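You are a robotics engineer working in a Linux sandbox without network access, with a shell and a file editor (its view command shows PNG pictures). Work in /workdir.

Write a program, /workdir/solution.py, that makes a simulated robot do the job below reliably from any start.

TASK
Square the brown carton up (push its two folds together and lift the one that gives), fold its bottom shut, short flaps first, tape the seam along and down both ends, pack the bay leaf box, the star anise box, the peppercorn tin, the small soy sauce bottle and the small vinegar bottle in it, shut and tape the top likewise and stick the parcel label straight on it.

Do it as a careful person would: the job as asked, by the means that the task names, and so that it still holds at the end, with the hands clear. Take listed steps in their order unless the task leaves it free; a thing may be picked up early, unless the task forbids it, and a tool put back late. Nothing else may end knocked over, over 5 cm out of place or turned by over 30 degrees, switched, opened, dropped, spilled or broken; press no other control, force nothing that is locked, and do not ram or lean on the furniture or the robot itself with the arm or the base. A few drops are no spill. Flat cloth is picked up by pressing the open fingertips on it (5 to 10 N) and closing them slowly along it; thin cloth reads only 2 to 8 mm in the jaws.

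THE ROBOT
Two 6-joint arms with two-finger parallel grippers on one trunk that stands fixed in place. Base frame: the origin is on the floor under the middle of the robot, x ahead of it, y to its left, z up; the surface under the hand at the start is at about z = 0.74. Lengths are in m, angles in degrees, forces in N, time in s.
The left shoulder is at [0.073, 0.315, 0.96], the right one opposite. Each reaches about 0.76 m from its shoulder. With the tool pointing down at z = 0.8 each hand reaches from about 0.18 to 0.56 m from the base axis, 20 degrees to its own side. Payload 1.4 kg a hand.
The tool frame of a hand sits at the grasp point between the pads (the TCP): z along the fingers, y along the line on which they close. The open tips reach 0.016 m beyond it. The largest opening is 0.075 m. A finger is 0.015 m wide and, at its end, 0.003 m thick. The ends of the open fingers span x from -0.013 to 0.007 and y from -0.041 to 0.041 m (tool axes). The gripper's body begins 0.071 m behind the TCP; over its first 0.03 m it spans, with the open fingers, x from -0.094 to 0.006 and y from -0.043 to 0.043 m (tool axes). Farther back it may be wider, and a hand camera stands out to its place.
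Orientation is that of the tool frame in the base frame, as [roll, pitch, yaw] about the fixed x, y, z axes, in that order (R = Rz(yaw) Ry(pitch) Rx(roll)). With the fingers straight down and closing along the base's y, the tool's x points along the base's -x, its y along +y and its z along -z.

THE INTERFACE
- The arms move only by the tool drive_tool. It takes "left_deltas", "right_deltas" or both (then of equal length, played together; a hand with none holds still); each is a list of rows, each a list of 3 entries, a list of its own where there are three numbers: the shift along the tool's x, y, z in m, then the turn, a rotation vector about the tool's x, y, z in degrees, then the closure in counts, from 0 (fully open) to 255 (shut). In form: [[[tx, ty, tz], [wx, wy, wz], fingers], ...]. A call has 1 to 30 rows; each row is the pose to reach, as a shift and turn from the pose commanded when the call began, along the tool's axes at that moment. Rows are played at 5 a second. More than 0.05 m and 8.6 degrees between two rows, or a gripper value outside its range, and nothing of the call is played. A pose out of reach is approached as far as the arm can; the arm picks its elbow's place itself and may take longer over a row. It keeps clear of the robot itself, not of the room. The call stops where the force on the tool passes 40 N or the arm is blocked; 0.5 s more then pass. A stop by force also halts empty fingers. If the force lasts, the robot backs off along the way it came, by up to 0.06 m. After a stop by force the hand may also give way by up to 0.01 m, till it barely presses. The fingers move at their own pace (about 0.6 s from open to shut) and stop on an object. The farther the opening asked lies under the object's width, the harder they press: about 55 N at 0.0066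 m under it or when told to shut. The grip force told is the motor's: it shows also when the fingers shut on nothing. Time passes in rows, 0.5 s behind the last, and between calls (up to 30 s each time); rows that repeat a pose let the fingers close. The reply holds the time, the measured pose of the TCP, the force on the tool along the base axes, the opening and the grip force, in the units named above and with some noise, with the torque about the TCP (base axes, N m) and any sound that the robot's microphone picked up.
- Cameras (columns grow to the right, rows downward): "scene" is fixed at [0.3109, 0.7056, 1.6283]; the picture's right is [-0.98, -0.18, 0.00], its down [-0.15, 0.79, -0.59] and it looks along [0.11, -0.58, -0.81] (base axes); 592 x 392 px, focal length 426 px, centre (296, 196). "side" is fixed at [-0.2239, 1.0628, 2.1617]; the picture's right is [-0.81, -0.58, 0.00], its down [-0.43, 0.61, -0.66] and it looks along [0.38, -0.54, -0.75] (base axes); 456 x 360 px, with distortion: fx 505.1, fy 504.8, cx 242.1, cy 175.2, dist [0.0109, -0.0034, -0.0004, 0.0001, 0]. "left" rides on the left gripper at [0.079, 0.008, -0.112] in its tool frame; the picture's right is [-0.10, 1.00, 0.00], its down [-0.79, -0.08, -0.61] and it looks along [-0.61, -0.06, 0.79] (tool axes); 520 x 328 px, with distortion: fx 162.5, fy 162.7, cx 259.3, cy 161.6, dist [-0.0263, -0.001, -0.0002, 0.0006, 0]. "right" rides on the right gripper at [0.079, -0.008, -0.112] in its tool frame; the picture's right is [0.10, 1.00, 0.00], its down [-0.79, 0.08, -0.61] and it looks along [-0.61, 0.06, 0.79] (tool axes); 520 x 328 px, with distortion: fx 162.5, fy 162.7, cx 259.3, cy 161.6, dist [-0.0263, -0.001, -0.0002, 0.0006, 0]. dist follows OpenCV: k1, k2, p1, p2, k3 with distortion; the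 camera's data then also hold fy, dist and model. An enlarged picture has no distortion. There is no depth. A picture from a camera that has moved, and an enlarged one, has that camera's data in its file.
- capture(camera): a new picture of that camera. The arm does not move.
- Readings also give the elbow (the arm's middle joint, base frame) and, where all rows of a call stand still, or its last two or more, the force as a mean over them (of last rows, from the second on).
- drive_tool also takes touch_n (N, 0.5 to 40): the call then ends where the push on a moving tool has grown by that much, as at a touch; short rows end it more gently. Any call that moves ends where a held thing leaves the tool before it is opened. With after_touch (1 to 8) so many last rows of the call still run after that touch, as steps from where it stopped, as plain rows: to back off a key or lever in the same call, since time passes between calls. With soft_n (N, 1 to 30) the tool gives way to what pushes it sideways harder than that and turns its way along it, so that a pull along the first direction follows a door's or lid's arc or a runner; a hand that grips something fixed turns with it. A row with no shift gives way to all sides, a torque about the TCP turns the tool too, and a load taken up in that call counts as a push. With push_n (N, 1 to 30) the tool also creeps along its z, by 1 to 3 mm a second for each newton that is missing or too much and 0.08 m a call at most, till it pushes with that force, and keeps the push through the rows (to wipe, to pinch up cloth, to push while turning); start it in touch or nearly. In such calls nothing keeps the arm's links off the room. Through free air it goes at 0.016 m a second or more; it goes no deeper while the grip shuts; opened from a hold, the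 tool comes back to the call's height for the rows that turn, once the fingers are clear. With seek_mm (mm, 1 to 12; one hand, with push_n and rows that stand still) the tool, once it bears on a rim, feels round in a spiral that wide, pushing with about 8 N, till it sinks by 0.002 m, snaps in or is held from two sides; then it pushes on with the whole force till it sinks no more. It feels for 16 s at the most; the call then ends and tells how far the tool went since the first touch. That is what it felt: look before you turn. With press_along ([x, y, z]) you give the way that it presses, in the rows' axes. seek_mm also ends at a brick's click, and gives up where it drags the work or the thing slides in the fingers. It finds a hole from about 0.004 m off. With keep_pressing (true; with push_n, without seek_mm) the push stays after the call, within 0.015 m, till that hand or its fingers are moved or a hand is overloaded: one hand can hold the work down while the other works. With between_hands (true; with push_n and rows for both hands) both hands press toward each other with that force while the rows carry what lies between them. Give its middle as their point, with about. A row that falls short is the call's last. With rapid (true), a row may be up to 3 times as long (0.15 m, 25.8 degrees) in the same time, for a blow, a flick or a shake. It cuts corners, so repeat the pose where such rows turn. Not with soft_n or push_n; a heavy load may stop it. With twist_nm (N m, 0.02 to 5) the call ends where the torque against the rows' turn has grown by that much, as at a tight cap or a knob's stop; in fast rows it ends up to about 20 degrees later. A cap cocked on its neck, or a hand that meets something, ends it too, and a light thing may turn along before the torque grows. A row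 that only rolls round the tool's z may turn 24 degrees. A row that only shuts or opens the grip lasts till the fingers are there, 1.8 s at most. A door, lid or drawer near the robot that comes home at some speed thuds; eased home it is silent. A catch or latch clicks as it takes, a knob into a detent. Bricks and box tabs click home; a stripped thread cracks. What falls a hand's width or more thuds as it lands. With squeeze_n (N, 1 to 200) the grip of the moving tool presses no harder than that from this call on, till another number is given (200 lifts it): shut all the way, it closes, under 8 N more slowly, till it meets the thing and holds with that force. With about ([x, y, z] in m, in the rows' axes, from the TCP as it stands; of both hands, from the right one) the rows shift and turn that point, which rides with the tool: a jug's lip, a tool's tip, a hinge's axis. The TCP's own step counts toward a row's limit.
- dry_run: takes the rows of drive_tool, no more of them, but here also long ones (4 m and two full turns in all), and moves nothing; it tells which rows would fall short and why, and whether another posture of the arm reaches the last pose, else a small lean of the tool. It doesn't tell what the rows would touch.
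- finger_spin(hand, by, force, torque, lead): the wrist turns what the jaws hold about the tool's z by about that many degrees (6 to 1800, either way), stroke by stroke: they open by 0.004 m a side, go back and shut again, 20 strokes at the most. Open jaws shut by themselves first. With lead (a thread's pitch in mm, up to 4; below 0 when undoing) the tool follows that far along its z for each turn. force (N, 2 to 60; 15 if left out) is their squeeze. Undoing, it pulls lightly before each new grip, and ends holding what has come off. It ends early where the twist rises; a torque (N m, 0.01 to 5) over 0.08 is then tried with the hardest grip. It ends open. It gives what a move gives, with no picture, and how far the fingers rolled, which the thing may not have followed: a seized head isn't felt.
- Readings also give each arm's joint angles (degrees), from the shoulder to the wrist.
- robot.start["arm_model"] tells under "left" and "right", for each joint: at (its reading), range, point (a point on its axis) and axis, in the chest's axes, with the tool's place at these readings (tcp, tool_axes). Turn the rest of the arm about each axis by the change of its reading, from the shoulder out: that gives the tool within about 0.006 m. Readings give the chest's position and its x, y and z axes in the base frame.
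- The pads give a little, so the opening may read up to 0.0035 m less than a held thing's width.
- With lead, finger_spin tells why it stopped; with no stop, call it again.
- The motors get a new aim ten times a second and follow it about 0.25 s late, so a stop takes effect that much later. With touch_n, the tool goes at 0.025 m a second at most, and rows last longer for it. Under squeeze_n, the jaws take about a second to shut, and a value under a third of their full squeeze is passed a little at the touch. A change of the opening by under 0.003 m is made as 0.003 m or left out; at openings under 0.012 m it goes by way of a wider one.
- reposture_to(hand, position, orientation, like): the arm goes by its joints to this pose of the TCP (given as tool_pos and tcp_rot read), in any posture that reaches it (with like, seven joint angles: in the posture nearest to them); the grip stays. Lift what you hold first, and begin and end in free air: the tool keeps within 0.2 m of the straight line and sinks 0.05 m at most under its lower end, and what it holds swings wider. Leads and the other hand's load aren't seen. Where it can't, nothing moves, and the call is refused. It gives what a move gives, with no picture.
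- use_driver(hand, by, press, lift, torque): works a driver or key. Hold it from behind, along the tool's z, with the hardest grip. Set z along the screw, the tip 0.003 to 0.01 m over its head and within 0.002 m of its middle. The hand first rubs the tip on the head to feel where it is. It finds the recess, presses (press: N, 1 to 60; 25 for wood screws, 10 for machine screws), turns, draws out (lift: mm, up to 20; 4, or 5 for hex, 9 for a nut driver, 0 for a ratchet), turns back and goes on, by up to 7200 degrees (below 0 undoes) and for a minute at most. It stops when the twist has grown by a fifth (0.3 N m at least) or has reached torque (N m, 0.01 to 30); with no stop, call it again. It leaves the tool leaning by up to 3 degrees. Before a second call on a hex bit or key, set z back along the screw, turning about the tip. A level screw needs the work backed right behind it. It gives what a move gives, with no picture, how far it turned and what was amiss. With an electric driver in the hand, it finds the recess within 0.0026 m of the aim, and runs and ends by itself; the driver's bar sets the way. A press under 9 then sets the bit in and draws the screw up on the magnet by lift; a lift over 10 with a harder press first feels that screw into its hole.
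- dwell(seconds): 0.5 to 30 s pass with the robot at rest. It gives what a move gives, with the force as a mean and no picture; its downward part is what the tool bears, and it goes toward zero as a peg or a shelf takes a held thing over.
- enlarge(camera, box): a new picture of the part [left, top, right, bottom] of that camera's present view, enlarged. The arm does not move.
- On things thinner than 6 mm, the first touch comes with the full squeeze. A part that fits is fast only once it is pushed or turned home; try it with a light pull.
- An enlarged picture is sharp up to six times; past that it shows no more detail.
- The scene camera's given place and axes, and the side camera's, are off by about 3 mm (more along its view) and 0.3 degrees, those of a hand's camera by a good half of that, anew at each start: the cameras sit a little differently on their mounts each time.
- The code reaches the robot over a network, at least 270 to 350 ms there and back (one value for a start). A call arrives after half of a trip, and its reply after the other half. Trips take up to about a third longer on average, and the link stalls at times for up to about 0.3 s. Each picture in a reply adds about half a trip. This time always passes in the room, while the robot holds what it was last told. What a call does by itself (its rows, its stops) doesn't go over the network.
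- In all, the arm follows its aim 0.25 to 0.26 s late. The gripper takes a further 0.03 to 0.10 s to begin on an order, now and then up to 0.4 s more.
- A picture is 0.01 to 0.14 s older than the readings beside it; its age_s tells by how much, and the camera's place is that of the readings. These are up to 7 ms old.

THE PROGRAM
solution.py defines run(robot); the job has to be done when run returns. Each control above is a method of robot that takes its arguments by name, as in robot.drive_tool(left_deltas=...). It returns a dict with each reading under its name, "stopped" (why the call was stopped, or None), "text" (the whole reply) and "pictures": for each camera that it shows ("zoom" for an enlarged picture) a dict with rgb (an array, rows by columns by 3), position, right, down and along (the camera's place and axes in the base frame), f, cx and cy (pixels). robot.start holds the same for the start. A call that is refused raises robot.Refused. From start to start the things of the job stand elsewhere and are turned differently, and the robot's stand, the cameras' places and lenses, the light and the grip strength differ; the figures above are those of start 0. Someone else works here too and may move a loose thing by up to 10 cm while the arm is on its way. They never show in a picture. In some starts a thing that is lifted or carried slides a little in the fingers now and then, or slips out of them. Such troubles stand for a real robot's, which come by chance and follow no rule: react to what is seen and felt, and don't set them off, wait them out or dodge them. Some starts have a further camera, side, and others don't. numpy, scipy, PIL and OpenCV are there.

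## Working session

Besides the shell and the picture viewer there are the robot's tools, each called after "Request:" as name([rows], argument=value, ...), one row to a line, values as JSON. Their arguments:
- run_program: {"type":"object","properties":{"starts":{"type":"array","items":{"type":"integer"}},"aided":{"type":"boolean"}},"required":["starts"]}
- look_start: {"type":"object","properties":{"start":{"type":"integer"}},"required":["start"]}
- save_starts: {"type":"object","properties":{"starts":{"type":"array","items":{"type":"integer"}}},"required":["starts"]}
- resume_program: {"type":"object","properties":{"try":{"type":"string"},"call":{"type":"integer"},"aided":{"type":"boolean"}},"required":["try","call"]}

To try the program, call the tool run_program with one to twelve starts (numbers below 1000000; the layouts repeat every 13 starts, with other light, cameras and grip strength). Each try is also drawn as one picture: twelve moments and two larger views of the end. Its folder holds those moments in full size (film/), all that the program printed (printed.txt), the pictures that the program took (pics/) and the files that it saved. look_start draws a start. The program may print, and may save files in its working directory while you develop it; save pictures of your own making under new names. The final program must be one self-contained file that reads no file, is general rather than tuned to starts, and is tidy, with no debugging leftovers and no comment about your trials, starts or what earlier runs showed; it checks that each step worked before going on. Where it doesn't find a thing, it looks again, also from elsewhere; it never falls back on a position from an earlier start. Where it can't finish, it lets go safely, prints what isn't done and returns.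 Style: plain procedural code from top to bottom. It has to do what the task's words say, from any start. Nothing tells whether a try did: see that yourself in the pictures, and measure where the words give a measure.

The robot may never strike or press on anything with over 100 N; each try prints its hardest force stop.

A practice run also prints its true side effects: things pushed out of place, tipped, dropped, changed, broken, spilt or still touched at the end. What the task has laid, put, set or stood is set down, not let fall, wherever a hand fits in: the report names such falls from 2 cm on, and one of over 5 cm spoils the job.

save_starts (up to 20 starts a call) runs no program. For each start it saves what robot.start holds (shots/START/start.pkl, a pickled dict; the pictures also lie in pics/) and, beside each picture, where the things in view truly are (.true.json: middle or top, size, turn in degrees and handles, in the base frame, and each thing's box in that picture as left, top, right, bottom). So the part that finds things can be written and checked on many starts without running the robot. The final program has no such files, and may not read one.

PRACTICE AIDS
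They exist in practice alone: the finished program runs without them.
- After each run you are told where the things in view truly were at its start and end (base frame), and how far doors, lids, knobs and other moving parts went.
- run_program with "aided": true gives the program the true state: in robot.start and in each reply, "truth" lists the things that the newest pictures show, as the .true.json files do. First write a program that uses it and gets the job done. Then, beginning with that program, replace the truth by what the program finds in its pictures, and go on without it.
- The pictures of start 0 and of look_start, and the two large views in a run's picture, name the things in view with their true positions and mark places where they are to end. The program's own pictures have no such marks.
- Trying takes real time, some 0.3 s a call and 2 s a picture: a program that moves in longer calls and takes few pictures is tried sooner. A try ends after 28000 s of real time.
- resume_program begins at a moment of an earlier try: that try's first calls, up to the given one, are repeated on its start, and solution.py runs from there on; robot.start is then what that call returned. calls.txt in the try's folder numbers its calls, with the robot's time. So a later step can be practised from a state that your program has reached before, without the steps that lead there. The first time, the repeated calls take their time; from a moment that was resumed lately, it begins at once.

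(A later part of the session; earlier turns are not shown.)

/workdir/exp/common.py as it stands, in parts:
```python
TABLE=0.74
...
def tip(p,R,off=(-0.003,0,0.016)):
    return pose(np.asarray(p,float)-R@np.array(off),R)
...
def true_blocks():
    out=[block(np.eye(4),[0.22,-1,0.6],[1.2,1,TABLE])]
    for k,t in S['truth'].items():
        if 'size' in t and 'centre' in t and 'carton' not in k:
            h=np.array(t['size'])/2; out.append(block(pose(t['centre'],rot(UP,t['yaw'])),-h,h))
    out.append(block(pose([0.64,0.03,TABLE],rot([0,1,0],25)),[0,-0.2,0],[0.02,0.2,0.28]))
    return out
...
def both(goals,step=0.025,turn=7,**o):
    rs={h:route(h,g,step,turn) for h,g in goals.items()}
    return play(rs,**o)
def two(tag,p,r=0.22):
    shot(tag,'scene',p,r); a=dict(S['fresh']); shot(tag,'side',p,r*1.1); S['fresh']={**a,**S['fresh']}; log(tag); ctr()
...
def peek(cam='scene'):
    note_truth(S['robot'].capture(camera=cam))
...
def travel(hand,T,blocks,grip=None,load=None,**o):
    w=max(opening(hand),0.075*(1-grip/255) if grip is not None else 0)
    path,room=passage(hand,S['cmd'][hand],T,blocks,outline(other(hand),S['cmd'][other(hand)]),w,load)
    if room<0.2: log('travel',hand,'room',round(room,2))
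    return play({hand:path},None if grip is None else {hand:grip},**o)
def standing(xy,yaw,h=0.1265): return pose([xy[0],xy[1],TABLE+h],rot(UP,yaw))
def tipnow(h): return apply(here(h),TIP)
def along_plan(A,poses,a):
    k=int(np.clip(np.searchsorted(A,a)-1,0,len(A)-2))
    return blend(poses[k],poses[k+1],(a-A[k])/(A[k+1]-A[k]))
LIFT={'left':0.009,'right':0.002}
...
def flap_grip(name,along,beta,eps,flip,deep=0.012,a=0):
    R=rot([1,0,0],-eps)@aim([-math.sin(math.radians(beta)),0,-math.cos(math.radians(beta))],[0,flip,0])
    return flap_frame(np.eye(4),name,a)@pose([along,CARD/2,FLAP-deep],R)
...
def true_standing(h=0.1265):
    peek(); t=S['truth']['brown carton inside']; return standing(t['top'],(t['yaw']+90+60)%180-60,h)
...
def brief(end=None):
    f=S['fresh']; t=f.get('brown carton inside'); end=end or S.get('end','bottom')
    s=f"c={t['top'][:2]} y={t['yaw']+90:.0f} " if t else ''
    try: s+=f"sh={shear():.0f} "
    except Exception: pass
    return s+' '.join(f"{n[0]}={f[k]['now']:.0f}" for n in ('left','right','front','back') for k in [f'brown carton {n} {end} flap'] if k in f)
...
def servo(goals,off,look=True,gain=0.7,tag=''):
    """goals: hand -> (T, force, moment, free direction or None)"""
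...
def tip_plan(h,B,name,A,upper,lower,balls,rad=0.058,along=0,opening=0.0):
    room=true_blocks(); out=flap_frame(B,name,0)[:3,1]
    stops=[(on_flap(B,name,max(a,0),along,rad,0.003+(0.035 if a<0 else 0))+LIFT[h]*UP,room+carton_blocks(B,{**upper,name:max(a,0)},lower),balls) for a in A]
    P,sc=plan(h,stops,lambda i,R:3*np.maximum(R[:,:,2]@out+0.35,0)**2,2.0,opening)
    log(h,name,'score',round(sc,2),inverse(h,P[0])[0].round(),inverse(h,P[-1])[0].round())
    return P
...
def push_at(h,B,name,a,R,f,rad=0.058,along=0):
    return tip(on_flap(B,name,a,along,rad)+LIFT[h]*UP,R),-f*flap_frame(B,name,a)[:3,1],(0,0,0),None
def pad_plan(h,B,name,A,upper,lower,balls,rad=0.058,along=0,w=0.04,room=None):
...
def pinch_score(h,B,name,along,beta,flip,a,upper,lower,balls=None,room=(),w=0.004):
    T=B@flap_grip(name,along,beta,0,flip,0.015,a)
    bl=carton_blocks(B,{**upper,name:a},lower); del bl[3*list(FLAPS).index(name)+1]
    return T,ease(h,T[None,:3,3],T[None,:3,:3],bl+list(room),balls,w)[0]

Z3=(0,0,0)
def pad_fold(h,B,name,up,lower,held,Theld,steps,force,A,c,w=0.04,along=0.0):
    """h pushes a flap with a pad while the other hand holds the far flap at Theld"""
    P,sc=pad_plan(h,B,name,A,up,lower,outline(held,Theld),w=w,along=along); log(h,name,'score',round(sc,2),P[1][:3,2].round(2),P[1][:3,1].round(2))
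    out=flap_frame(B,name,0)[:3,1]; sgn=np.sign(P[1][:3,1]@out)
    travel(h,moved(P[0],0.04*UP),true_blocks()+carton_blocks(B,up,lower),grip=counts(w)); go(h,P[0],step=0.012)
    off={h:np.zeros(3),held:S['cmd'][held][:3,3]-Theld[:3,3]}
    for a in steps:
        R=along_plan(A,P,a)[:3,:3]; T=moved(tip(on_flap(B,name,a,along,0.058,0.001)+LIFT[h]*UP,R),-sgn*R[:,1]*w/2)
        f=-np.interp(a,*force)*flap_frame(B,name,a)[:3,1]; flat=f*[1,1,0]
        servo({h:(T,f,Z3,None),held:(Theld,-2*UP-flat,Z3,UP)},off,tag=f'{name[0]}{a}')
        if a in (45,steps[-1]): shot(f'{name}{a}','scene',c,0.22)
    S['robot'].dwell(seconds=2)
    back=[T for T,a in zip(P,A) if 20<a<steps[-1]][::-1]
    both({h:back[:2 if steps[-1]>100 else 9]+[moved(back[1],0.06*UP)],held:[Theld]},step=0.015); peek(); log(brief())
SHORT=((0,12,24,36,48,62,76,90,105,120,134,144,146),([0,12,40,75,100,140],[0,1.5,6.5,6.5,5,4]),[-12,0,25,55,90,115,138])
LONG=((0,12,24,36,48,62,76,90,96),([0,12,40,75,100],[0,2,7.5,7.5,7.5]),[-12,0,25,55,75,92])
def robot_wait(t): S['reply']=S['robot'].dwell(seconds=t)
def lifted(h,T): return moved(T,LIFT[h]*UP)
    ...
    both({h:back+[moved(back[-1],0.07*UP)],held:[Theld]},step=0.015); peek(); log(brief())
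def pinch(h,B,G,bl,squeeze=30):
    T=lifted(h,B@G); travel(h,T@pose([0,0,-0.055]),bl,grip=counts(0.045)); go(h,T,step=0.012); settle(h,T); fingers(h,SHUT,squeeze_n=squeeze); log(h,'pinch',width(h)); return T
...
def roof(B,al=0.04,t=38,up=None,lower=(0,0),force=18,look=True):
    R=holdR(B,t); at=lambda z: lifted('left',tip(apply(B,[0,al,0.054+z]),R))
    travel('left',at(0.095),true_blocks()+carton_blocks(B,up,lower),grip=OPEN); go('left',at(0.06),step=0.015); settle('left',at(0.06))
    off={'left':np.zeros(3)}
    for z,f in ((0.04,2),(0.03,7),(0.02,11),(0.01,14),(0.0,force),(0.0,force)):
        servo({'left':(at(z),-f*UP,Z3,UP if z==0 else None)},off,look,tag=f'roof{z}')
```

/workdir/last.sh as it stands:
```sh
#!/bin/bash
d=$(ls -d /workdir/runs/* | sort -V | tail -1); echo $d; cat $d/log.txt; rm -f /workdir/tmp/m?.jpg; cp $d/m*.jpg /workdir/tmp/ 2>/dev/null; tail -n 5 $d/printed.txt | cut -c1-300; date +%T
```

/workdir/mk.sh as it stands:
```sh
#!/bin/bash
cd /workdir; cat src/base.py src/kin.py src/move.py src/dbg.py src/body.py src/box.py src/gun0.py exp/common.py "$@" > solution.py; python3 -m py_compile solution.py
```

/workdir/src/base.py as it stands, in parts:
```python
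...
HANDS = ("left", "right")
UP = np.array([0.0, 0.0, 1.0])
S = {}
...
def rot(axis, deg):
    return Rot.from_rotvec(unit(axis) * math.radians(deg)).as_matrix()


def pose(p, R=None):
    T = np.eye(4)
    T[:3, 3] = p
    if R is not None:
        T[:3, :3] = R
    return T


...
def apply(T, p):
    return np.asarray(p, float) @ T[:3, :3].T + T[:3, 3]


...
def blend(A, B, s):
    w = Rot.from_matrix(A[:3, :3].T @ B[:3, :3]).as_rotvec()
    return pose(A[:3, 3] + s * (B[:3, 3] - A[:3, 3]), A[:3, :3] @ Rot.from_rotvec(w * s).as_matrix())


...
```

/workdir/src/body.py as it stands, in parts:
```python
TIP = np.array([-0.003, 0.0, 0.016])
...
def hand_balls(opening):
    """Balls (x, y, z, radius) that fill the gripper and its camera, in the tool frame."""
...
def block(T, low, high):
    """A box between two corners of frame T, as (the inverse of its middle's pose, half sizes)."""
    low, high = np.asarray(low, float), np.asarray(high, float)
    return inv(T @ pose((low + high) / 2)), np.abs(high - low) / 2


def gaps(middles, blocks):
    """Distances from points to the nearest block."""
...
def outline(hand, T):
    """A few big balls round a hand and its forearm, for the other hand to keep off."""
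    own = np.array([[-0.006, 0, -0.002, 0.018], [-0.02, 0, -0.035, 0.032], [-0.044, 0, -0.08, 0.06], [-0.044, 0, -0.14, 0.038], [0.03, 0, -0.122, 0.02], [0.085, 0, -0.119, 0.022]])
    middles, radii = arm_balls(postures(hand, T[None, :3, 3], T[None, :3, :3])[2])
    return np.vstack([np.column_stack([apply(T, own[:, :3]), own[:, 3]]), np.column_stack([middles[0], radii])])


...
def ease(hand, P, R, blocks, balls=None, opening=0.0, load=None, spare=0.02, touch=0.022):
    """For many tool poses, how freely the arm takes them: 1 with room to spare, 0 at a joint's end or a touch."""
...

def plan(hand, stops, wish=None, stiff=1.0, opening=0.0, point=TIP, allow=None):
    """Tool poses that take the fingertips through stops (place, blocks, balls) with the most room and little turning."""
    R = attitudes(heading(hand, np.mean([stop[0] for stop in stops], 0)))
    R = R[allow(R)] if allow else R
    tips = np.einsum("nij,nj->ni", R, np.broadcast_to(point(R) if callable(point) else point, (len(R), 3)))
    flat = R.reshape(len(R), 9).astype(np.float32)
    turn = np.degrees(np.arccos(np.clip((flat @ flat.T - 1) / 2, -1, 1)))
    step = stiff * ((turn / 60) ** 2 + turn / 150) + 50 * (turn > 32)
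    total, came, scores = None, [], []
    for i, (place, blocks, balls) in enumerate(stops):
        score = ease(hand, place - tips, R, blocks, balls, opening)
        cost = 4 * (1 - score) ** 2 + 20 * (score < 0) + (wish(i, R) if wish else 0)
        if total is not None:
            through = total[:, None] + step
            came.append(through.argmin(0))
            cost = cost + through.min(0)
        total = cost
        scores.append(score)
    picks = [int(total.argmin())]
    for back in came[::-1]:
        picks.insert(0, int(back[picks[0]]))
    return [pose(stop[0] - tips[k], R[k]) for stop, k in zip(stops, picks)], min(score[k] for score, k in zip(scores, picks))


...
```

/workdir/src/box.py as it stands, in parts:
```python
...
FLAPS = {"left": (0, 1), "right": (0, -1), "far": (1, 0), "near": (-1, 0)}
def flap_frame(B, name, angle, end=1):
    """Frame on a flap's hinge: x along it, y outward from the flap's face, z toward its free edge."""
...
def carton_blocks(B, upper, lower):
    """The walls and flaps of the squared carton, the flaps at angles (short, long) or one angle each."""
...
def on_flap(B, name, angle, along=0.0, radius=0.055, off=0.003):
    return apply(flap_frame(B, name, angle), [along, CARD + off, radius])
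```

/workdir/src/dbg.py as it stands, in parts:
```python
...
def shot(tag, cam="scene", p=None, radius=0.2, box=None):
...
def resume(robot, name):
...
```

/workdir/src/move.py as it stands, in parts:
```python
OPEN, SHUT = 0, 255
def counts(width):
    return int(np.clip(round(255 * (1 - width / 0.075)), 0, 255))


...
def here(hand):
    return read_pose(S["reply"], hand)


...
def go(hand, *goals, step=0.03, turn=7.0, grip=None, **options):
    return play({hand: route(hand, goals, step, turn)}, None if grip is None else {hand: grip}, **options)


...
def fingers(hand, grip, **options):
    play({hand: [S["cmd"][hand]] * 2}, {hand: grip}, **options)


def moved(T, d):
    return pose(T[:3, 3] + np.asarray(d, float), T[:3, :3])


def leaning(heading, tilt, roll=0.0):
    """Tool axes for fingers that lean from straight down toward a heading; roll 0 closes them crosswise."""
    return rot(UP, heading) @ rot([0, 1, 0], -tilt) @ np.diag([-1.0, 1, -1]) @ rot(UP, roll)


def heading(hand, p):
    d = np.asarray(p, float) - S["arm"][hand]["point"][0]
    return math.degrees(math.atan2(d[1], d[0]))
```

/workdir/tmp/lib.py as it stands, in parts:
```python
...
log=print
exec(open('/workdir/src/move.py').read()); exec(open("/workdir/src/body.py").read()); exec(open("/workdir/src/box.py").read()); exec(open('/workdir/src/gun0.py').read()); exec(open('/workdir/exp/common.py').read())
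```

```bash
cd /workdir && ./last.sh | grep -v -E "^(l|r)(0|12|24|36|62|76|105) " | sed -E 's/o=\[[^]]*\] //g'
```

```text
/workdir/runs/049_start13
resumed at 198.3 state of 198.0
c=[0.421, 0.021] y=2 sh=87 l=-0 r=0 f=1 b=0
right pinch 0.0028
left pinch 0.0028
c=[0.421, 0.021] y=2 sh=87 l=-0 r=0 f=1 b=0
left left score 0.69 [ 0.34 -0.23 -0.91] [-0.14  0.95 -0.29]
l48 l e=[-1 -3 -3] r e=[-2 -0 -1] c=[0.405, 0.002] y=11 sh=88 l=41 r=-0 f=1 b=0
l90 l e=[ 2 1 -1] r e=[ 1 -3 -1] c=[0.406, 0.002] y=12 sh=88 l=87 r=-1 f=1 b=0
l120 l e=[1 2 1] r e=[ 1 -4 -2] c=[0.406, 0.002] y=12 sh=88 l=120 r=-1 f=1 b=0
l134 l e=[0 1 1] r e=[ 0 -4 -1] c=[0.405, 0.002] y=11 sh=88 l=133 r=-0 f=1 b=-0
l144 l e=[ 1 -1 4] r e=[-1 -3 -1] c=[0.405, 0.005] y=11 sh=88 l=136 r=-0 f=1 b=-5
l146 l e=[ 1 -2 4] r e=[-1 -2 -1] c=[0.405, 0.005] y=11 sh=88 l=138 r=-0 f=1 b=-5
c=[0.406, 0.006] y=11 sh=89 l=82 r=-1 f=1 b=-2
left pinch 0.0028
right right score 0.52 [ 0.19  0.36 -0.91] [-0.33  0.9   0.29]
r48 r e=[-2 2 1] l e=[ 0 -1 -0] c=[0.408, 0.008] y=11 sh=87 l=82 r=41 f=0 b=-1
r90 r e=[ 1 -1 -1] l e=[ 2 2 -0] c=[0.408, 0.008] y=11 sh=87 l=82 r=91 f=0 b=-1
r120 r e=[ 3 -5 -6] l e=[ 1 3 -1] c=[0.408, 0.008] y=11 sh=87 l=82 r=133 f=0 b=-0
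r134 r e=[2 1 2] l e=[ 1 3 -1] c=[0.408, 0.008] y=11 sh=87 l=82 r=136 f=0 b=-0
r144 r e=[ 0 10 15] l e=[ 1 3 -1] c=[0.408, 0.008] y=11 sh=87 l=82 r=127 f=0 b=-0
r146 r e=[ 1 12 19] l e=[ 2 2 -1] c=[0.41, 0.008] y=11 sh=87 l=82 r=123 f=0 b=0
c=[0.409, 0.004] y=11 sh=89 l=82 r=76 f=0 b=-1
right near score 0.84 [ 0.08  0.58 -0.81] [-0.97 -0.15 -0.2 ]
n0 r e=[-1 0 -1] l e=[-1 -1 -1] c=[0.408, 0.005] y=11 sh=88 l=82 r=76 f=0 b=-1
n12 r e=[-5 -1 -1] l e=[-2 -2 -1] c=[0.408, 0.006] y=11 sh=88 l=82 r=76 f=4 b=-1
n24 r e=[-8 -2 -0] l e=[-1 1 -1] c=[0.412, 0.008] y=12 sh=88 l=82 r=76 f=8 b=-0
n36 r e=[-8 -4 2] l e=[ 2 2 -1] c=[0.416, 0.007] y=12 sh=89 l=82 r=76 f=14 b=0
n48 r e=[-14 -4 -6] l e=[ 6 3 -1] c=[0.422, 0.009] y=12 sh=89 l=82 r=76 f=12 b=1
n62 r e=[-16 -7 -14] l e=[15 4 -1] c=[0.433, 0.01] y=14 sh=88 l=82 r=76 f=5 b=3
n76 r e=[-22 -7 -8] l e=[13 4 -1] c=[0.433, 0.01] y=14 sh=88 l=82 r=76 f=5 b=5
15:55:28
```

View /workdir/tmp/m0.jpg

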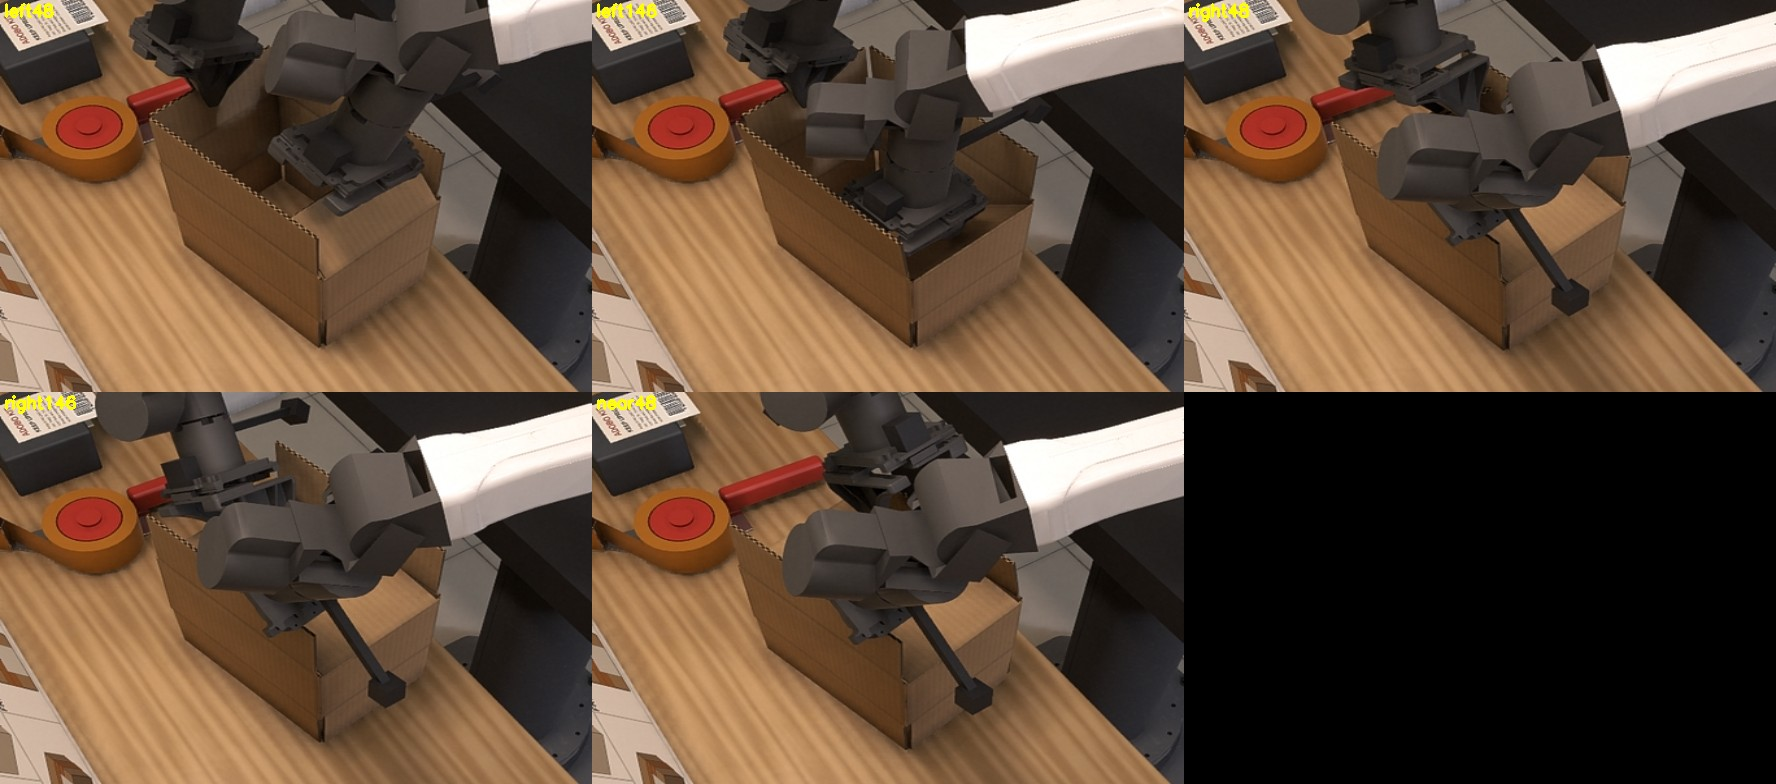

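```bash
cd /workdir
python3 - <<'E'
s=open('/workdir/exp/common.py').read()
i=s.rindex('def pad_fold'); j=s.index('def pinch(h')
s=s[:i]+'''def pad_plan(h,B,name,A,upper,lower,balls,rad,along=0,w=0.04,room=None):
    room=true_blocks() if room is None else room; out=flap_frame(B,name,0)[:3,1]; k=3*list(FLAPS).index(name); bl=carton_blocks(B,upper,lower)
    around=lambda a: room+bl[:k]+bl[k+2:]+[block(flap_frame(B,name,max(a,0)),[-0.1,-0.02,0.004],[0.1,-0.012,0.07])]
    stops=[(on_flap(B,name,max(a,0),along,rad(a),0.001+(0.018 if a<0 else 0))+LIFT[h]*UP,around(a),balls) for a in A]
    point=lambda R: TIP+np.outer(np.sign(R[:,:,1]@out),[0,w/2,0])
    def wish(i,R):
        square=1-np.abs(R[:,:,1]@out); lean=-R[:,:,2]@out
        return (6 if A[i]<50 else 0)*square**2+3*np.maximum(0.1-lean,0)+(6*np.maximum(lean-0.3,0) if A[i]>110 else 0)
    return plan(h,stops,wish,1.0,w,point,lambda R: R[:,:,1]@out*np.sign(rot(UP,heading(h,B[:3,3]))[:,1]@out)>-0.05 if name in HANDS else np.abs(R[:,:,1]@out)>0.55,0.035)
def pad_fold(h,B,name,up,lower,held,Theld,steps,force,A,c,w=0.04,along=0.0,pinched=False,leave=True,wait=2):
    """h pushes a flap with a pad while the other hand holds at Theld"""
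    rad=lambda a: np.interp(a,[90,140],[0.053,0.043])
    P,sc=pad_plan(h,B,name,A,up,lower,outline(held,Theld),rad,w=w,along=along); log(h,name,'score',round(sc,2),P[1][:3,2].round(2),P[1][:3,1].round(2),P[-1][:3,2].round(2),P[-1][:3,1].round(2))
    out=flap_frame(B,name,0)[:3,1]; sgn=np.sign(P[1][:3,1]@out)
    if pinched: fingers(h,counts(w)); go(h,P[0],step=0.012)
    else: travel(h,moved(P[0],0.045*UP),true_blocks()+carton_blocks(B,up,lower),grip=counts(w)); go(h,P[0],step=0.012)
    off={h:np.zeros(3),held:S['cmd'][held][:3,3]-Theld[:3,3]}
    for a in steps:
        R=along_plan(A,P,min(a,A[-1]))[:3,:3]; T=moved(tip(on_flap(B,name,a,along,rad(a),0.001)+LIFT[h]*UP,R),-sgn*R[:,1]*w/2)
        f=-np.interp(a,*force)*flap_frame(B,name,a)[:3,1]; flat=f*[1,1,0]
        servo({h:(T,f,Z3,None),held:(Theld,-2*UP-flat,Z3,UP)},off,tag=f'{name[0]}{a}')
        if a==76 and max(t['now'] for n,t in S['fresh'].items() if 'flap' in n and {'near':'front','far':'back'}.get(name,name) in n or 'now' in t and 0) <25: raise SystemExit
    shot(f'{name}{a}','side' if 'side' in S['fixed'] else 'scene',c,0.22)
    if leave:
        S['robot'].dwell(seconds=wait)
        back=[T for T,a in zip(P,A) if 50<a<steps[-1]][::-1]
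        both({h:back+[moved(back[-1],0.07*UP)],held:[Theld]},step=0.015); peek(); log(brief())
'''+s[j:]
s=s.replace("SHORT=((0,12,24,36,48,62,76,90,105,120,134,144,146),([0,12,40,75,100,140],[0,1.5,6.5,6.5,5,4]),[-12,0,25,55,90,115,138])","SHORT=((0,12,24,36,48,62,76,90,105,120,134,146,150),([0,12,40,75,100,140],[0,1.5,6.5,6.5,5,5.5]),[-12,0,25,55,75,95,120,145])\nLEVEL=((0,12,24,36,48,62,76,90,98),([0,12,40,75,100,140],[0,1.5,6.5,6.5,5,5.5]),[-12,0,25,55,75,98])")
open('/workdir/exp/common.py','w').write(s)
s=open('/workdir/src/body.py').read()
s=s.replace("point=TIP, allow=None):","point=TIP, allow=None, spare=0.02):").replace("ease(hand, place - tips, R, blocks, balls, opening)","ease(hand, place - tips, R, blocks, balls, opening, spare=spare)")
open('/workdir/src/body.py','w').write(s)
E
cat > tmp/q.py <<'E'
exec(open('/workdir/tmp/lay.py').read().split("if __name__")[0])
room=[block(np.eye(4),[0.22,-1,0.6],[1.2,1,TABLE])]
lower=(0,0); rad=lambda a: np.interp(a,[90,140],[0.053,0.043])
for yaw in (8,):
    B=standing((0.41,0),yaw); up=dict(left=0,right=0,far=0,near=0)
    T,s1=pinch_score('right',B,'right',0.0,30,-1,0,up,lower,w=0.04)
    for al in (-0.03,-0.02,-0.01,0):
        P,s3=pad_plan('left',B,'left',SHORT[2],up,lower,outline('right',T),rad,room=room,along=al)
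        b=carton_blocks(B,up,lower)
        print(yaw,al,np.round([s3],2),P[-1][:3,2].round(2),P[-1][:3,1].round(2),[round(float((gaps(apply(P[-1],hand_balls(0.04)[:,:3]),[b[k]])-hand_balls(0.04)[:,3]).min()),3) for k in (7,10)])
E
python3 tmp/q.py
```

```text
8 -0.03 [0.53] [ 0.17 -0.12 -0.98] [-0.15  0.98 -0.15] [0.029, 0.018]
8 -0.02 [0.56] [ 0.17 -0.12 -0.98] [-0.17  0.97 -0.15] [0.02, 0.021]
8 -0.01 [0.43] [ 0.34 -0.22 -0.91] [-0.38  0.85 -0.35] [0.016, 0.015]
8 0 [0.55] [-0.18 -0.1  -0.98] [ 0.96  0.2  -0.2 ] [0.022, 0.027]
```

```bash
cd /workdir && cat > exp/f10.py <<'E'

def run(robot):
    resume(robot,'049_start13'); lower=(0,0)
    B=standing((0.41,0.0),8); c=B[:3,3]+[0,0,0.05]; peek(); log(brief()); up=dict(left=0,right=0,far=0,near=0)
    bl=lambda: true_blocks()+carton_blocks(B,up,lower)
    pad_fold('left',B,'left',up,lower,'right',here('right'),*SHORT,c,pinched=True,along=-0.028,wait=20); up['left']=88
    B=true_standing(); F=lambda a: flap_grip('far',-0.045,-45,0,1,0.015,a); T=pinch('left',B,F(0),bl(),55)
    pad_fold('right',B,'right',up,lower,'left',here('left'),*LEVEL,c,pinched=True,along=0.028,leave=False); up['right']=88
    off={'left':np.zeros(3)}
    for a in (12,24,36,45): servo({'left':(lifted('left',B@F(a)),-3*UP,flap_frame(B,'far',a)[:3,0]*0.25,UP)},off,tag=f'far{a}')
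    shot('far45','side',c,0.22); go('right',moved(S['cmd']['right'],[0,-0.02,0.09]),step=0.015); up['far']=45
    B=true_standing(); log(brief()); pad_fold('right',B,'near',up,lower,'left',here('left'),*LONG,c,along=-0.04); up['near']=50
    travel('right',pose([0.33,-0.3,0.98],leaning(0,10)),bl(),grip=OPEN)
    B=true_standing(); B1=standing((0.43,-0.03),22); off={'left':np.zeros(3)}
    for s,a in ((0.5,55),(1,63),(1,70),(1,55),(1,42)):
        Bs=blend(B,B1,s); servo({'left':(lifted('left',Bs@F(a)),-4*UP,flap_frame(Bs,'far',a)[:3,0]*(0.3 if a!=42 else 0.1),UP)},off,tag=f'far{a}')
        if a==70: shot('far70','side',c,0.22); robot_wait(10)
    fingers('left',counts(0.025)); go('left',S['cmd']['left']@pose([0,0,-0.055]),step=0.015); shot('far','side',c,0.22); log(brief()); up['far']=40
    B=true_standing(); roof(B,up=up); two('roof',c)
E
./mk.sh exp/f10.py; sed -n 46,62p runs/049_start13/calls.txt | tr '\n' ';'
```

```text
46 198.8 s capture;47 200.1 s drive_tool;48 206.0 s drive_tool;49 207.8 s drive_tool;50 208.8 s drive_tool;51 209.8 s drive_tool;52 213.3 s drive_tool;53 217.9 s drive_tool;54 219.7 s drive_tool;55 220.7 s drive_tool;56 224.1 s drive_tool;57 225.9 s drive_tool;58 227.9 s drive_tool;59 229.3 s drive_tool;60 230.7 s drive_tool;61 231.1 s capture;62 232.6 s drive_tool;
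```

Request:
resume_program(try="049_start13", call=57, aided=true)

```text
start 13: the program ran to its end; ended at 348 s after 89 calls; force stops 0; side effects: padala carton back bottom is still touched; padala carton front bottom is still touched; picture: runs/050_start13/film.png
truly, at the start (base frame, m): brown carton middle [0.419, 0.047, 0.742], turned -91.0 degrees; bay leaf box middle [0.67, 0.404, 0.76], turned 139.0 degrees; brown carton inside top [0.375, 0.048, 0.818], turned -91.0 degrees; star anise box middle [0.585, 0.306, 0.764], turned 139.0 degrees; peppercorn tin middle [0.497, 0.33, 0.772], turned 139.0 degrees; small soy sauce bottle middle [0.633, 0.49, 0.784], turned 139.0 degrees; small vinegar bottle middle [0.564, 0.411, 0.784], turned 139.0 degrees; parcel label middle [0.461, -0.459, 0.815], turned -94.0 degrees; brown carton back bottom flap middle [0.327, -0.1, 0.751], turned to 0.0 degrees (shut 90.0, open 0.0); brown carton front bottom flap middle [0.331, 0.049, 0.742], turned to 0.0 degrees (shut 90.0, open 0.0); brown carton left bottom flap middle [0.335, 0.084, 0.748], turned to 0.0 degrees (shut 90.0, open 0.0); brown carton back wall middle [0.416, -0.103, 0.751], turned to 178.0 degrees (shut 90.0, open 0.0); brown carton left wall middle [0.42, 0.082, 0.748], turned to 2.0 degrees (shut 90.0, open 0.0); brown carton back top flap middle [0.504, -0.105, 0.751], turned to 0.0 degrees (shut 90.0, open 0.0); brown carton front top flap middle [0.508, 0.045, 0.742], turned to 0.0 degrees (shut 90.0, open 0.0); brown carton left top flap middle [0.505, 0.08, 0.748], turned to 0.0 degrees (shut 90.0, open 0.0)
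truly, at the end (base frame, m): brown carton middle [0.357, -0.003, 0.866], turned -67.0 degrees; bay leaf box middle [0.67, 0.404, 0.76], turned 139.0 degrees; brown carton inside top [0.427, 0.027, 0.911], turned -67.0 degrees; star anise box middle [0.585, 0.306, 0.764], turned 139.0 degrees; peppercorn tin middle [0.497, 0.33, 0.772], turned 139.0 degrees; small soy sauce bottle middle [0.633, 0.49, 0.784], turned 139.0 degrees; small vinegar bottle middle [0.564, 0.411, 0.784], turned 139.0 degrees; parcel label middle [0.461, -0.459, 0.815], turned -94.0 degrees; brown carton front bottom flap middle [0.359, -0.003, 0.955], turned to 4.2 degrees (shut 90.0, open 0.0); brown carton back bottom flap middle [0.474, 0.039, 0.943], turned to 48.3 degrees (shut 90.0, open 0.0); brown carton left bottom flap middle [0.397, 0.091, 0.911], turned to 93.9 degrees (shut 90.0, open 0.0); brown carton right bottom flap middle [0.459, -0.043, 0.914], turned to 88.7 degrees (shut 90.0, open 0.0); brown carton left wall middle [0.384, 0.127, 0.867], turned to 87.4 degrees (shut 90.0, open 0.0); brown carton back wall middle [0.5, 0.051, 0.867], turned to 92.6 degrees (shut 90.0, open 0.0); brown carton right wall middle [0.473, -0.079, 0.866], turned to 87.4 degrees (shut 90.0, open 0.0); brown carton front top flap middle [0.351, -0.005, 0.778], turned to -10.3 degrees (shut 90.0, open 0.0)
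truly, parts that move: brown carton back bottom flap turns from 90 (shut) to 0 (open) degrees: 0 at the start, -1.9 to 48.3 on the way, 48.3 at the end; brown carton front bottom flap turns from 90 (shut) to 0 (open) degrees: 0 at the start, 0 to 8 on the way, 4.2 at the end; brown carton left bottom flap turns from 90 (shut) to 0 (open) degrees: 0 at the start, 0 to 154.4 on the way, 93.9 at the end; brown carton back wall turns from 90 (shut) to 0 (open) degrees: 178 at the start, 90.7 to 178 on the way, 92.6 at the end; brown carton left wall turns from 90 (shut) to 0 (open) degrees: 2 at the start, 2 to 89.1 on the way, 87.4 at the end; brown carton back top flap turns from 90 (shut) to 0 (open) degrees: 0 at the start, 0 to 1.5 on the way, 1.5 at the end; brown carton front top flap turns from 90 (shut) to 0 (open) degrees: 0 at the start, -10.3 to 1.4 on the way, -10.3 at the end; brown carton left top flap turns from 90 (shut) to 0 (open) degrees: 0 at the start, 0 to 1.2 on the way, 1.2 at the end
```

```bash
cd /workdir && ./last.sh | grep -v -E "^(l|r)(0|12|24|36|62|76|105) " | sed -E 's/o=\[[^]]*\] //g'
```

```text
/workdir/runs/050_start13
resumed at 225.9 state of 225.9
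c=[0.406, 0.007] y=11 sh=88 l=3 r=-1 f=1 b=0
left left score 0.58 [ 0.17 -0.37 -0.91] [-0.13  0.91 -0.39] [ 0.17 -0.12 -0.98] [-0.16  0.98 -0.15]
l48 l e=[-1 -2 -2] r e=[-1 0 -1] c=[0.403, 0.002] y=12 sh=88 l=39 r=-0 f=1 b=0
l90 l e=[1 0 1] r e=[ 2 -3 -2] c=[0.404, 0.002] y=12 sh=88 l=84 r=-0 f=1 b=0
l120 l e=[-0 -5 2] r e=[ 0 -4 -1] c=[0.404, 0.004] y=12 sh=87 l=111 r=-1 f=1 b=0
l134 l e=[-1 1 -6] r e=[-1 -3 -2] c=[0.403, 0.005] y=12 sh=87 l=138 r=-1 f=1 b=0
l146 l e=[-1 4 -7] r e=[-1 -2 -2] c=[0.403, 0.007] y=12 sh=87 l=153 r=-1 f=1 b=0
l150 l e=[-3 3 -5] r e=[-2 -1 -1] c=[0.402, 0.008] y=12 sh=86 l=154 r=-1 f=1 b=0
c=[0.401, 0.011] y=12 sh=87 l=103 r=-2 f=1 b=0
left pinch 0.0024
right right score 0.63 [ 0.17  0.56 -0.81] [-0.11  0.83  0.55] [-0.04  0.59 -0.81] [-0.05  0.81  0.59]
r48 r e=[ 0 -5 -10] l e=[-1 -1 -1] c=[0.4, 0.013] y=10 sh=87 l=94 r=40 f=1 b=-1
r90 r e=[ 0 -0 3] l e=[-0 3 -1] c=[0.4, 0.014] y=10 sh=87 l=94 r=80 f=1 b=-2
r98 r e=[-0 2 6] l e=[-0 3 -1] c=[0.4, 0.014] y=10 sh=87 l=94 r=86 f=1 b=-2
far12 l e=[ 1 4 -3] c=[0.4, 0.015] y=10 sh=88 l=94 r=86 f=1 b=9
far24 l e=[ 3 5 -1] c=[0.405, 0.015] y=13 sh=87 l=94 r=88 f=1 b=21
far36 l e=[5 2 1] c=[0.409, 0.013] y=13 sh=87 l=94 r=88 f=1 b=34
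far45 l e=[2 3 2] c=[0.408, 0.014] y=14 sh=88 l=94 r=91 f=1 b=43
c=[0.406, 0.012] y=13 sh=88 l=94 r=88 f=1 b=43
right near score 0.49 [ 0.21  0.71 -0.67] [-0.84 -0.22 -0.5 ] [ 0.32  0.81 -0.5 ] [-0.77 -0.09 -0.64]
n0 r e=[-1 -0 -1] l e=[-2 -0 -3] c=[0.406, 0.011] y=13 sh=88 l=94 r=88 f=1 b=47
n12 r e=[-6 -1 -2] l e=[-2 -0 -3] c=[0.407, 0.012] y=13 sh=87 l=94 r=89 f=5 b=47
n24 r e=[-5 -2 -1] l e=[ 1 5 -4] c=[0.412, 0.017] y=16 sh=87 l=94 r=89 f=8 b=47
n36 r e=[-13 -3 -6] l e=[ 1 5 -5] c=[0.413, 0.018] y=17 sh=87 l=94 r=89 f=8 b=48
n48 r e=[-16 -3 -14] l e=[ 3 10 -4] c=[0.418, 0.022] y=19 sh=87 l=94 r=89 f=8 b=48
n62 r e=[-15 -5 -15] l e=[ 8 12 -5] c=[0.424, 0.024] y=21 sh=87 l=94 r=89 f=5 b=48
n76 r e=[-16 -5 -5] l e=[ 8 14 -4] c=[0.427, 0.027] y=23 sh=87 l=94 r=89 f=4 b=48
16:02:42
```

```bash
cd /workdir && sed -n '125,146p' runs/050_start13/calls.txt | tr '\n' ';'; cat > exp/g3.py <<'E'

def run(robot):
    resume(robot,'050_start13'); p=tipnow('right'); log(p,here('right')[:3,:3])
    shot('a','scene',p,0.1); shot('b','side',p,0.1); shot('c','right'); shot('d','left'); log(brief())
E
./mk.sh exp/g3.py
```

```text
125 321.1 s drive_tool;126 321.4 s capture;127 321.9 s enlarge;128 324.3 s drive_tool;129 324.6 s capture;130 332.2 s drive_tool;131 333.5 s drive_tool;132 335.1 s drive_tool;133 336.6 s drive_tool;134 337.0 s capture;135 338.5 s drive_tool;136 338.9 s capture;137 340.4 s drive_tool;138 340.8 s capture;139 342.3 s drive_tool;140 342.7 s capture;141 344.2 s drive_tool;142 344.5 s capture;143 345.9 s drive_tool;144 346.2 s capture;145 347.6 s drive_tool;146 347.9 s capture;
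```

Request:
resume_program(try="050_start13", call=141, aided=true)

```text
start 13: the program ran to its end; ended at 346 s after 4 calls; force stops 0; side effects: padala carton back bottom is still touched; padala carton front bottom is still touched; picture: runs/051_start13/film.png
truly, at the start (base frame, m): brown carton middle [0.419, 0.047, 0.742], turned -91.0 degrees; bay leaf box middle [0.67, 0.404, 0.76], turned 139.0 degrees; brown carton inside top [0.375, 0.048, 0.818], turned -91.0 degrees; star anise box middle [0.585, 0.306, 0.764], turned 139.0 degrees; peppercorn tin middle [0.497, 0.33, 0.772], turned 139.0 degrees; small soy sauce bottle middle [0.633, 0.49, 0.784], turned 139.0 degrees; small vinegar bottle middle [0.564, 0.411, 0.784], turned 139.0 degrees; parcel label middle [0.461, -0.459, 0.815], turned -94.0 degrees; brown carton back bottom flap middle [0.327, -0.1, 0.751], turned to 0.0 degrees (shut 90.0, open 0.0); brown carton front bottom flap middle [0.331, 0.049, 0.742], turned to 0.0 degrees (shut 90.0, open 0.0); brown carton left bottom flap middle [0.335, 0.084, 0.748], turned to 0.0 degrees (shut 90.0, open 0.0); brown carton back wall middle [0.416, -0.103, 0.751], turned to 178.0 degrees (shut 90.0, open 0.0); brown carton left wall middle [0.42, 0.082, 0.748], turned to 2.0 degrees (shut 90.0, open 0.0); brown carton back top flap middle [0.504, -0.105, 0.751], turned to 0.0 degrees (shut 90.0, open 0.0); brown carton front top flap middle [0.508, 0.045, 0.742], turned to 0.0 degrees (shut 90.0, open 0.0); brown carton left top flap middle [0.505, 0.08, 0.748], turned to 0.0 degrees (shut 90.0, open 0.0)
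truly, at the end (base frame, m): brown carton middle [0.345, -0.003, 0.866], turned -71.0 degrees; bay leaf box middle [0.67, 0.404, 0.76], turned 139.0 degrees; brown carton inside top [0.418, 0.022, 0.911], turned -71.0 degrees; star anise box middle [0.585, 0.306, 0.764], turned 139.0 degrees; peppercorn tin middle [0.497, 0.33, 0.772], turned 139.0 degrees; small soy sauce bottle middle [0.633, 0.49, 0.784], turned 139.0 degrees; small vinegar bottle middle [0.564, 0.411, 0.784], turned 139.0 degrees; parcel label middle [0.461, -0.459, 0.815], turned -94.0 degrees; brown carton front bottom flap middle [0.35, -0.001, 0.955], turned to 7.6 degrees (shut 90.0, open 0.0); brown carton back bottom flap middle [0.466, 0.032, 0.943], turned to 47.6 degrees (shut 90.0, open 0.0); brown carton left bottom flap middle [0.394, 0.088, 0.911], turned to 93.9 degrees (shut 90.0, open 0.0); brown carton right bottom flap middle [0.445, -0.05, 0.914], turned to 88.7 degrees (shut 90.0, open 0.0); brown carton left wall middle [0.383, 0.125, 0.866], turned to 87.4 degrees (shut 90.0, open 0.0); brown carton back wall middle [0.493, 0.041, 0.866], turned to 92.6 degrees (shut 90.0, open 0.0); brown carton right wall middle [0.456, -0.087, 0.866], turned to 87.4 degrees (shut 90.0, open 0.0); brown carton left top flap middle [0.383, 0.124, 0.782], turned to 1.2 degrees (shut 90.0, open 0.0)
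truly, parts that move: brown carton back bottom flap turns from 90 (shut) to 0 (open) degrees: 0 at the start, -1.9 to 47.6 on the way, 47.6 at the end; brown carton front bottom flap turns from 90 (shut) to 0 (open) degrees: 0 at the start, 0 to 8 on the way, 7.6 at the end; brown carton left bottom flap turns from 90 (shut) to 0 (open) degrees: 0 at the start, 0 to 154.4 on the way, 93.9 at the end; brown carton back wall turns from 90 (shut) to 0 (open) degrees: 178 at the start, 91.7 to 178 on the way, 92.6 at the end; brown carton left wall turns from 90 (shut) to 0 (open) degrees: 2 at the start, 2 to 88.3 on the way, 87.4 at the end; brown carton back top flap turns from 90 (shut) to 0 (open) degrees: 0 at the start, 0 to 1.5 on the way, 1.5 at the end; brown carton front top flap turns from 90 (shut) to 0 (open) degrees: 0 at the start, -1 to 0.2 on the way, -0.9 at the end; brown carton left top flap turns from 90 (shut) to 0 (open) degrees: 0 at the start, 0 to 1.2 on the way, 1.2 at the end
```

```bash
cd /workdir && ./last.sh
```

```text
/workdir/runs/051_start13
resumed at 344.2 state of 344.2
[ 0.3773 -0.0361  0.9561] [[ 0.4535 -0.8705  0.1913]
 [-0.6243 -0.1571  0.7653]
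 [-0.6361 -0.4665 -0.6146]]
c=[0.418, 0.022] y=19 sh=87 l=94 r=89 f=8 b=48
16:07:35
```

View /workdir/tmp/m0.jpg

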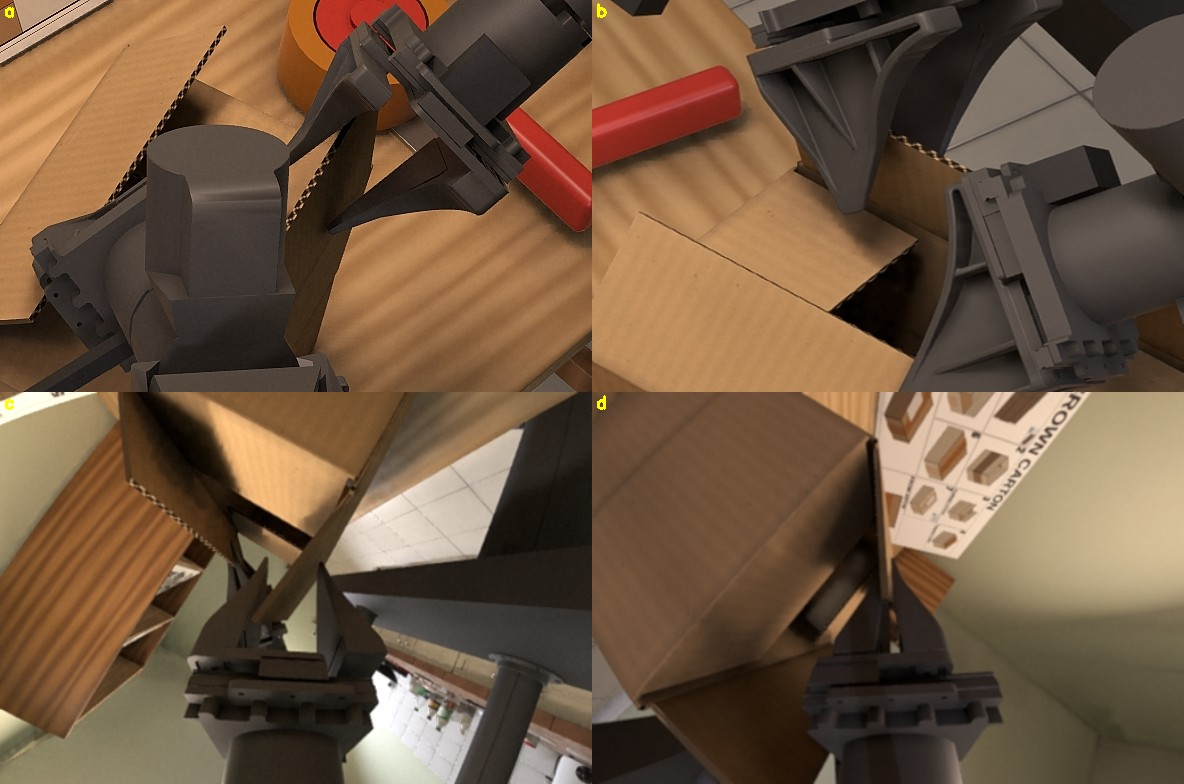

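```bash
cd /workdir
cat >> exp/common.py <<'E'
def tip_fold(h,B,name,up,lower,held,Theld,steps,force,A,c,along=0.0,leave=True,wait=2,rad=0.058):
    P=tip_plan(h,B,name,A,up,lower,outline(held,Theld),rad,along)
    travel(h,P[0],true_blocks()+carton_blocks(B,up,lower),grip=SHUT)
    off={h:np.zeros(3),held:S['cmd'][held][:3,3]-Theld[:3,3]}
    for a in steps:
        job=push_at(h,B,name,a,along_plan(A,P,min(a,A[-1]))[:3,:3],np.interp(a,*force),rad,along)
        servo({h:job,held:(Theld,-2*UP-job[1]*[1,1,0],Z3,UP)},off,tag=f'{name[0]}{a}')
        if a==76 and max(t['now'] for n,t in S['fresh'].items() if 'flap' in n and {'near':'front','far':'back'}.get(name,name) in n or 'now' in t and 0) <25: raise SystemExit
    shot(f'{name}{a}','scene',c,0.22)
    if leave:
        S['robot'].dwell(seconds=wait)
        back=[T for T,a in zip(P,A) if 20<a<steps[-1]][::-1]
        both({h:back+[moved(back[-1],0.03*UP)],held:[Theld]},step=0.015); peek(); log(brief())
E
cat > exp/g3.py <<'E'

def run(robot):
    resume(robot,'047_start13'); lower=(0,0); up=dict(left=70,right=88,far=0,near=0)
    B=true_standing(); c=B[:3,3]+[0,0,0.05]; log(brief())
    tip_fold('right',B,'near',up,lower,'left',here('left'),*LONG,c,along=0.0)
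E
./mk.sh exp/g3.py
```

```text
(no output)
```

Request:
resume_program(try="047_start13", call=130, aided=true)

```text
start 13: the program ran to its end; ended at 330 s after 16 calls; force stops 0; side effects: padala carton is still touched; padala carton back bottom is still touched; padala carton front bottom is still touched; picture: runs/052_start13/film.png
truly, at the start (base frame, m): brown carton middle [0.419, 0.047, 0.742], turned -91.0 degrees; bay leaf box middle [0.67, 0.404, 0.76], turned 139.0 degrees; brown carton inside top [0.375, 0.048, 0.818], turned -91.0 degrees; star anise box middle [0.585, 0.306, 0.764], turned 139.0 degrees; peppercorn tin middle [0.497, 0.33, 0.772], turned 139.0 degrees; small soy sauce bottle middle [0.633, 0.49, 0.784], turned 139.0 degrees; small vinegar bottle middle [0.564, 0.411, 0.784], turned 139.0 degrees; parcel label middle [0.461, -0.459, 0.815], turned -94.0 degrees; brown carton back bottom flap middle [0.327, -0.1, 0.751], turned to 0.0 degrees (shut 90.0, open 0.0); brown carton front bottom flap middle [0.331, 0.049, 0.742], turned to 0.0 degrees (shut 90.0, open 0.0); brown carton left bottom flap middle [0.335, 0.084, 0.748], turned to 0.0 degrees (shut 90.0, open 0.0); brown carton back wall middle [0.416, -0.103, 0.751], turned to 178.0 degrees (shut 90.0, open 0.0); brown carton left wall middle [0.42, 0.082, 0.748], turned to 2.0 degrees (shut 90.0, open 0.0); brown carton back top flap middle [0.504, -0.105, 0.751], turned to 0.0 degrees (shut 90.0, open 0.0); brown carton front top flap middle [0.508, 0.045, 0.742], turned to 0.0 degrees (shut 90.0, open 0.0); brown carton left top flap middle [0.505, 0.08, 0.748], turned to 0.0 degrees (shut 90.0, open 0.0)
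truly, at the end (base frame, m): brown carton middle [0.371, -0.01, 0.866], turned -74.0 degrees; bay leaf box middle [0.67, 0.404, 0.76], turned 139.0 degrees; star anise box middle [0.585, 0.306, 0.764], turned 139.0 degrees; peppercorn tin middle [0.497, 0.33, 0.772], turned 139.0 degrees; small soy sauce bottle middle [0.633, 0.49, 0.784], turned 139.0 degrees; small vinegar bottle middle [0.564, 0.411, 0.784], turned 139.0 degrees; parcel label middle [0.461, -0.459, 0.815], turned -94.0 degrees; brown carton front bottom flap middle [0.372, -0.01, 0.955], turned to 1.4 degrees (shut 90.0, open 0.0); brown carton back bottom flap middle [0.513, 0.03, 0.956], turned to 8.5 degrees (shut 90.0, open 0.0); brown carton left bottom flap middle [0.424, 0.084, 0.926], turned to 70.7 degrees (shut 90.0, open 0.0); brown carton right bottom flap middle [0.465, -0.06, 0.915], turned to 87.7 degrees (shut 90.0, open 0.0); brown carton back wall middle [0.519, 0.031, 0.868], turned to 90.4 degrees (shut 90.0, open 0.0); brown carton left wall middle [0.415, 0.119, 0.867], turned to 89.7 degrees (shut 90.0, open 0.0); brown carton right wall middle [0.476, -0.097, 0.867], turned to 89.7 degrees (shut 90.0, open 0.0); brown carton front top flap middle [0.369, -0.01, 0.778], turned to -5.4 degrees (shut 90.0, open 0.0); brown carton right top flap middle [0.476, -0.097, 0.782], turned to 0.0 degrees (shut 90.0, open 0.0)
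truly, parts that move: brown carton back bottom flap turns from 90 (shut) to 0 (open) degrees: 0 at the start, -1.4 to 8.5 on the way, 8.5 at the end; brown carton front bottom flap turns from 90 (shut) to 0 (open) degrees: 0 at the start, -1.2 to 10.8 on the way, 1.4 at the end; brown carton left bottom flap turns from 90 (shut) to 0 (open) degrees: 0 at the start, 0 to 70.8 on the way, 70.7 at the end; brown carton back wall turns from 90 (shut) to 0 (open) degrees: 178 at the start, 88.3 to 178 on the way, 90.4 at the end; brown carton left wall turns from 90 (shut) to 0 (open) degrees: 2 at the start, 2 to 91.7 on the way, 89.7 at the end; brown carton back top flap turns from 90 (shut) to 0 (open) degrees: 0 at the start, 0 to 1.2 on the way, 1.1 at the end; brown carton front top flap turns from 90 (shut) to 0 (open) degrees: 0 at the start, -5.4 to 0 on the way, -5.4 at the end; brown carton left top flap turns from 90 (shut) to 0 (open) degrees: 0 at the start, 0 to 0 on the way, 0 at the end
```

```bash
cd /workdir && ./last.sh | sed -E 's/o=\[[^]]*\] //g'
```

```text
/workdir/runs/052_start13
resumed at 308.9 state of 308.6
c=[0.41, -0.001] y=10 sh=92 l=71 r=88 f=-1 b=-1
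right near score 1.0 [ 66.  -9. 124.  23. 118. -33.] [ 52.   9. 120.   5. 108. -44.]
n0 r e=[-2 -3 -3] l e=[-1 -0 -1] c=[0.409, 0.0] y=10 sh=92 l=71 r=88 f=-1 b=-1
n12 r e=[-4 1 -2] l e=[ 1 -0 -0] c=[0.412, 0.006] y=11 sh=89 l=71 r=88 f=5 b=1
n24 r e=[-6 -4 -4] l e=[ 4 1 -1] c=[0.419, 0.004] y=12 sh=90 l=71 r=88 f=9 b=1
n36 r e=[ -9 -6 -13] l e=[ 8 2 -1] c=[0.427, 0.003] y=13 sh=91 l=71 r=88 f=10 b=2
n48 r e=[-9 -7 -7] l e=[14 4 -0] c=[0.436, 0.005] y=13 sh=91 l=71 r=88 f=11 b=5
n62 r e=[-18 -9 -22] l e=[15 7 0] c=[0.44, 0.008] y=15 sh=90 l=71 r=88 f=3 b=6
n76 r e=[-19 -8 -16] l e=[17 7 1] c=[0.445, 0.011] y=16 sh=90 l=71 r=88 f=1 b=8
16:09:53
```

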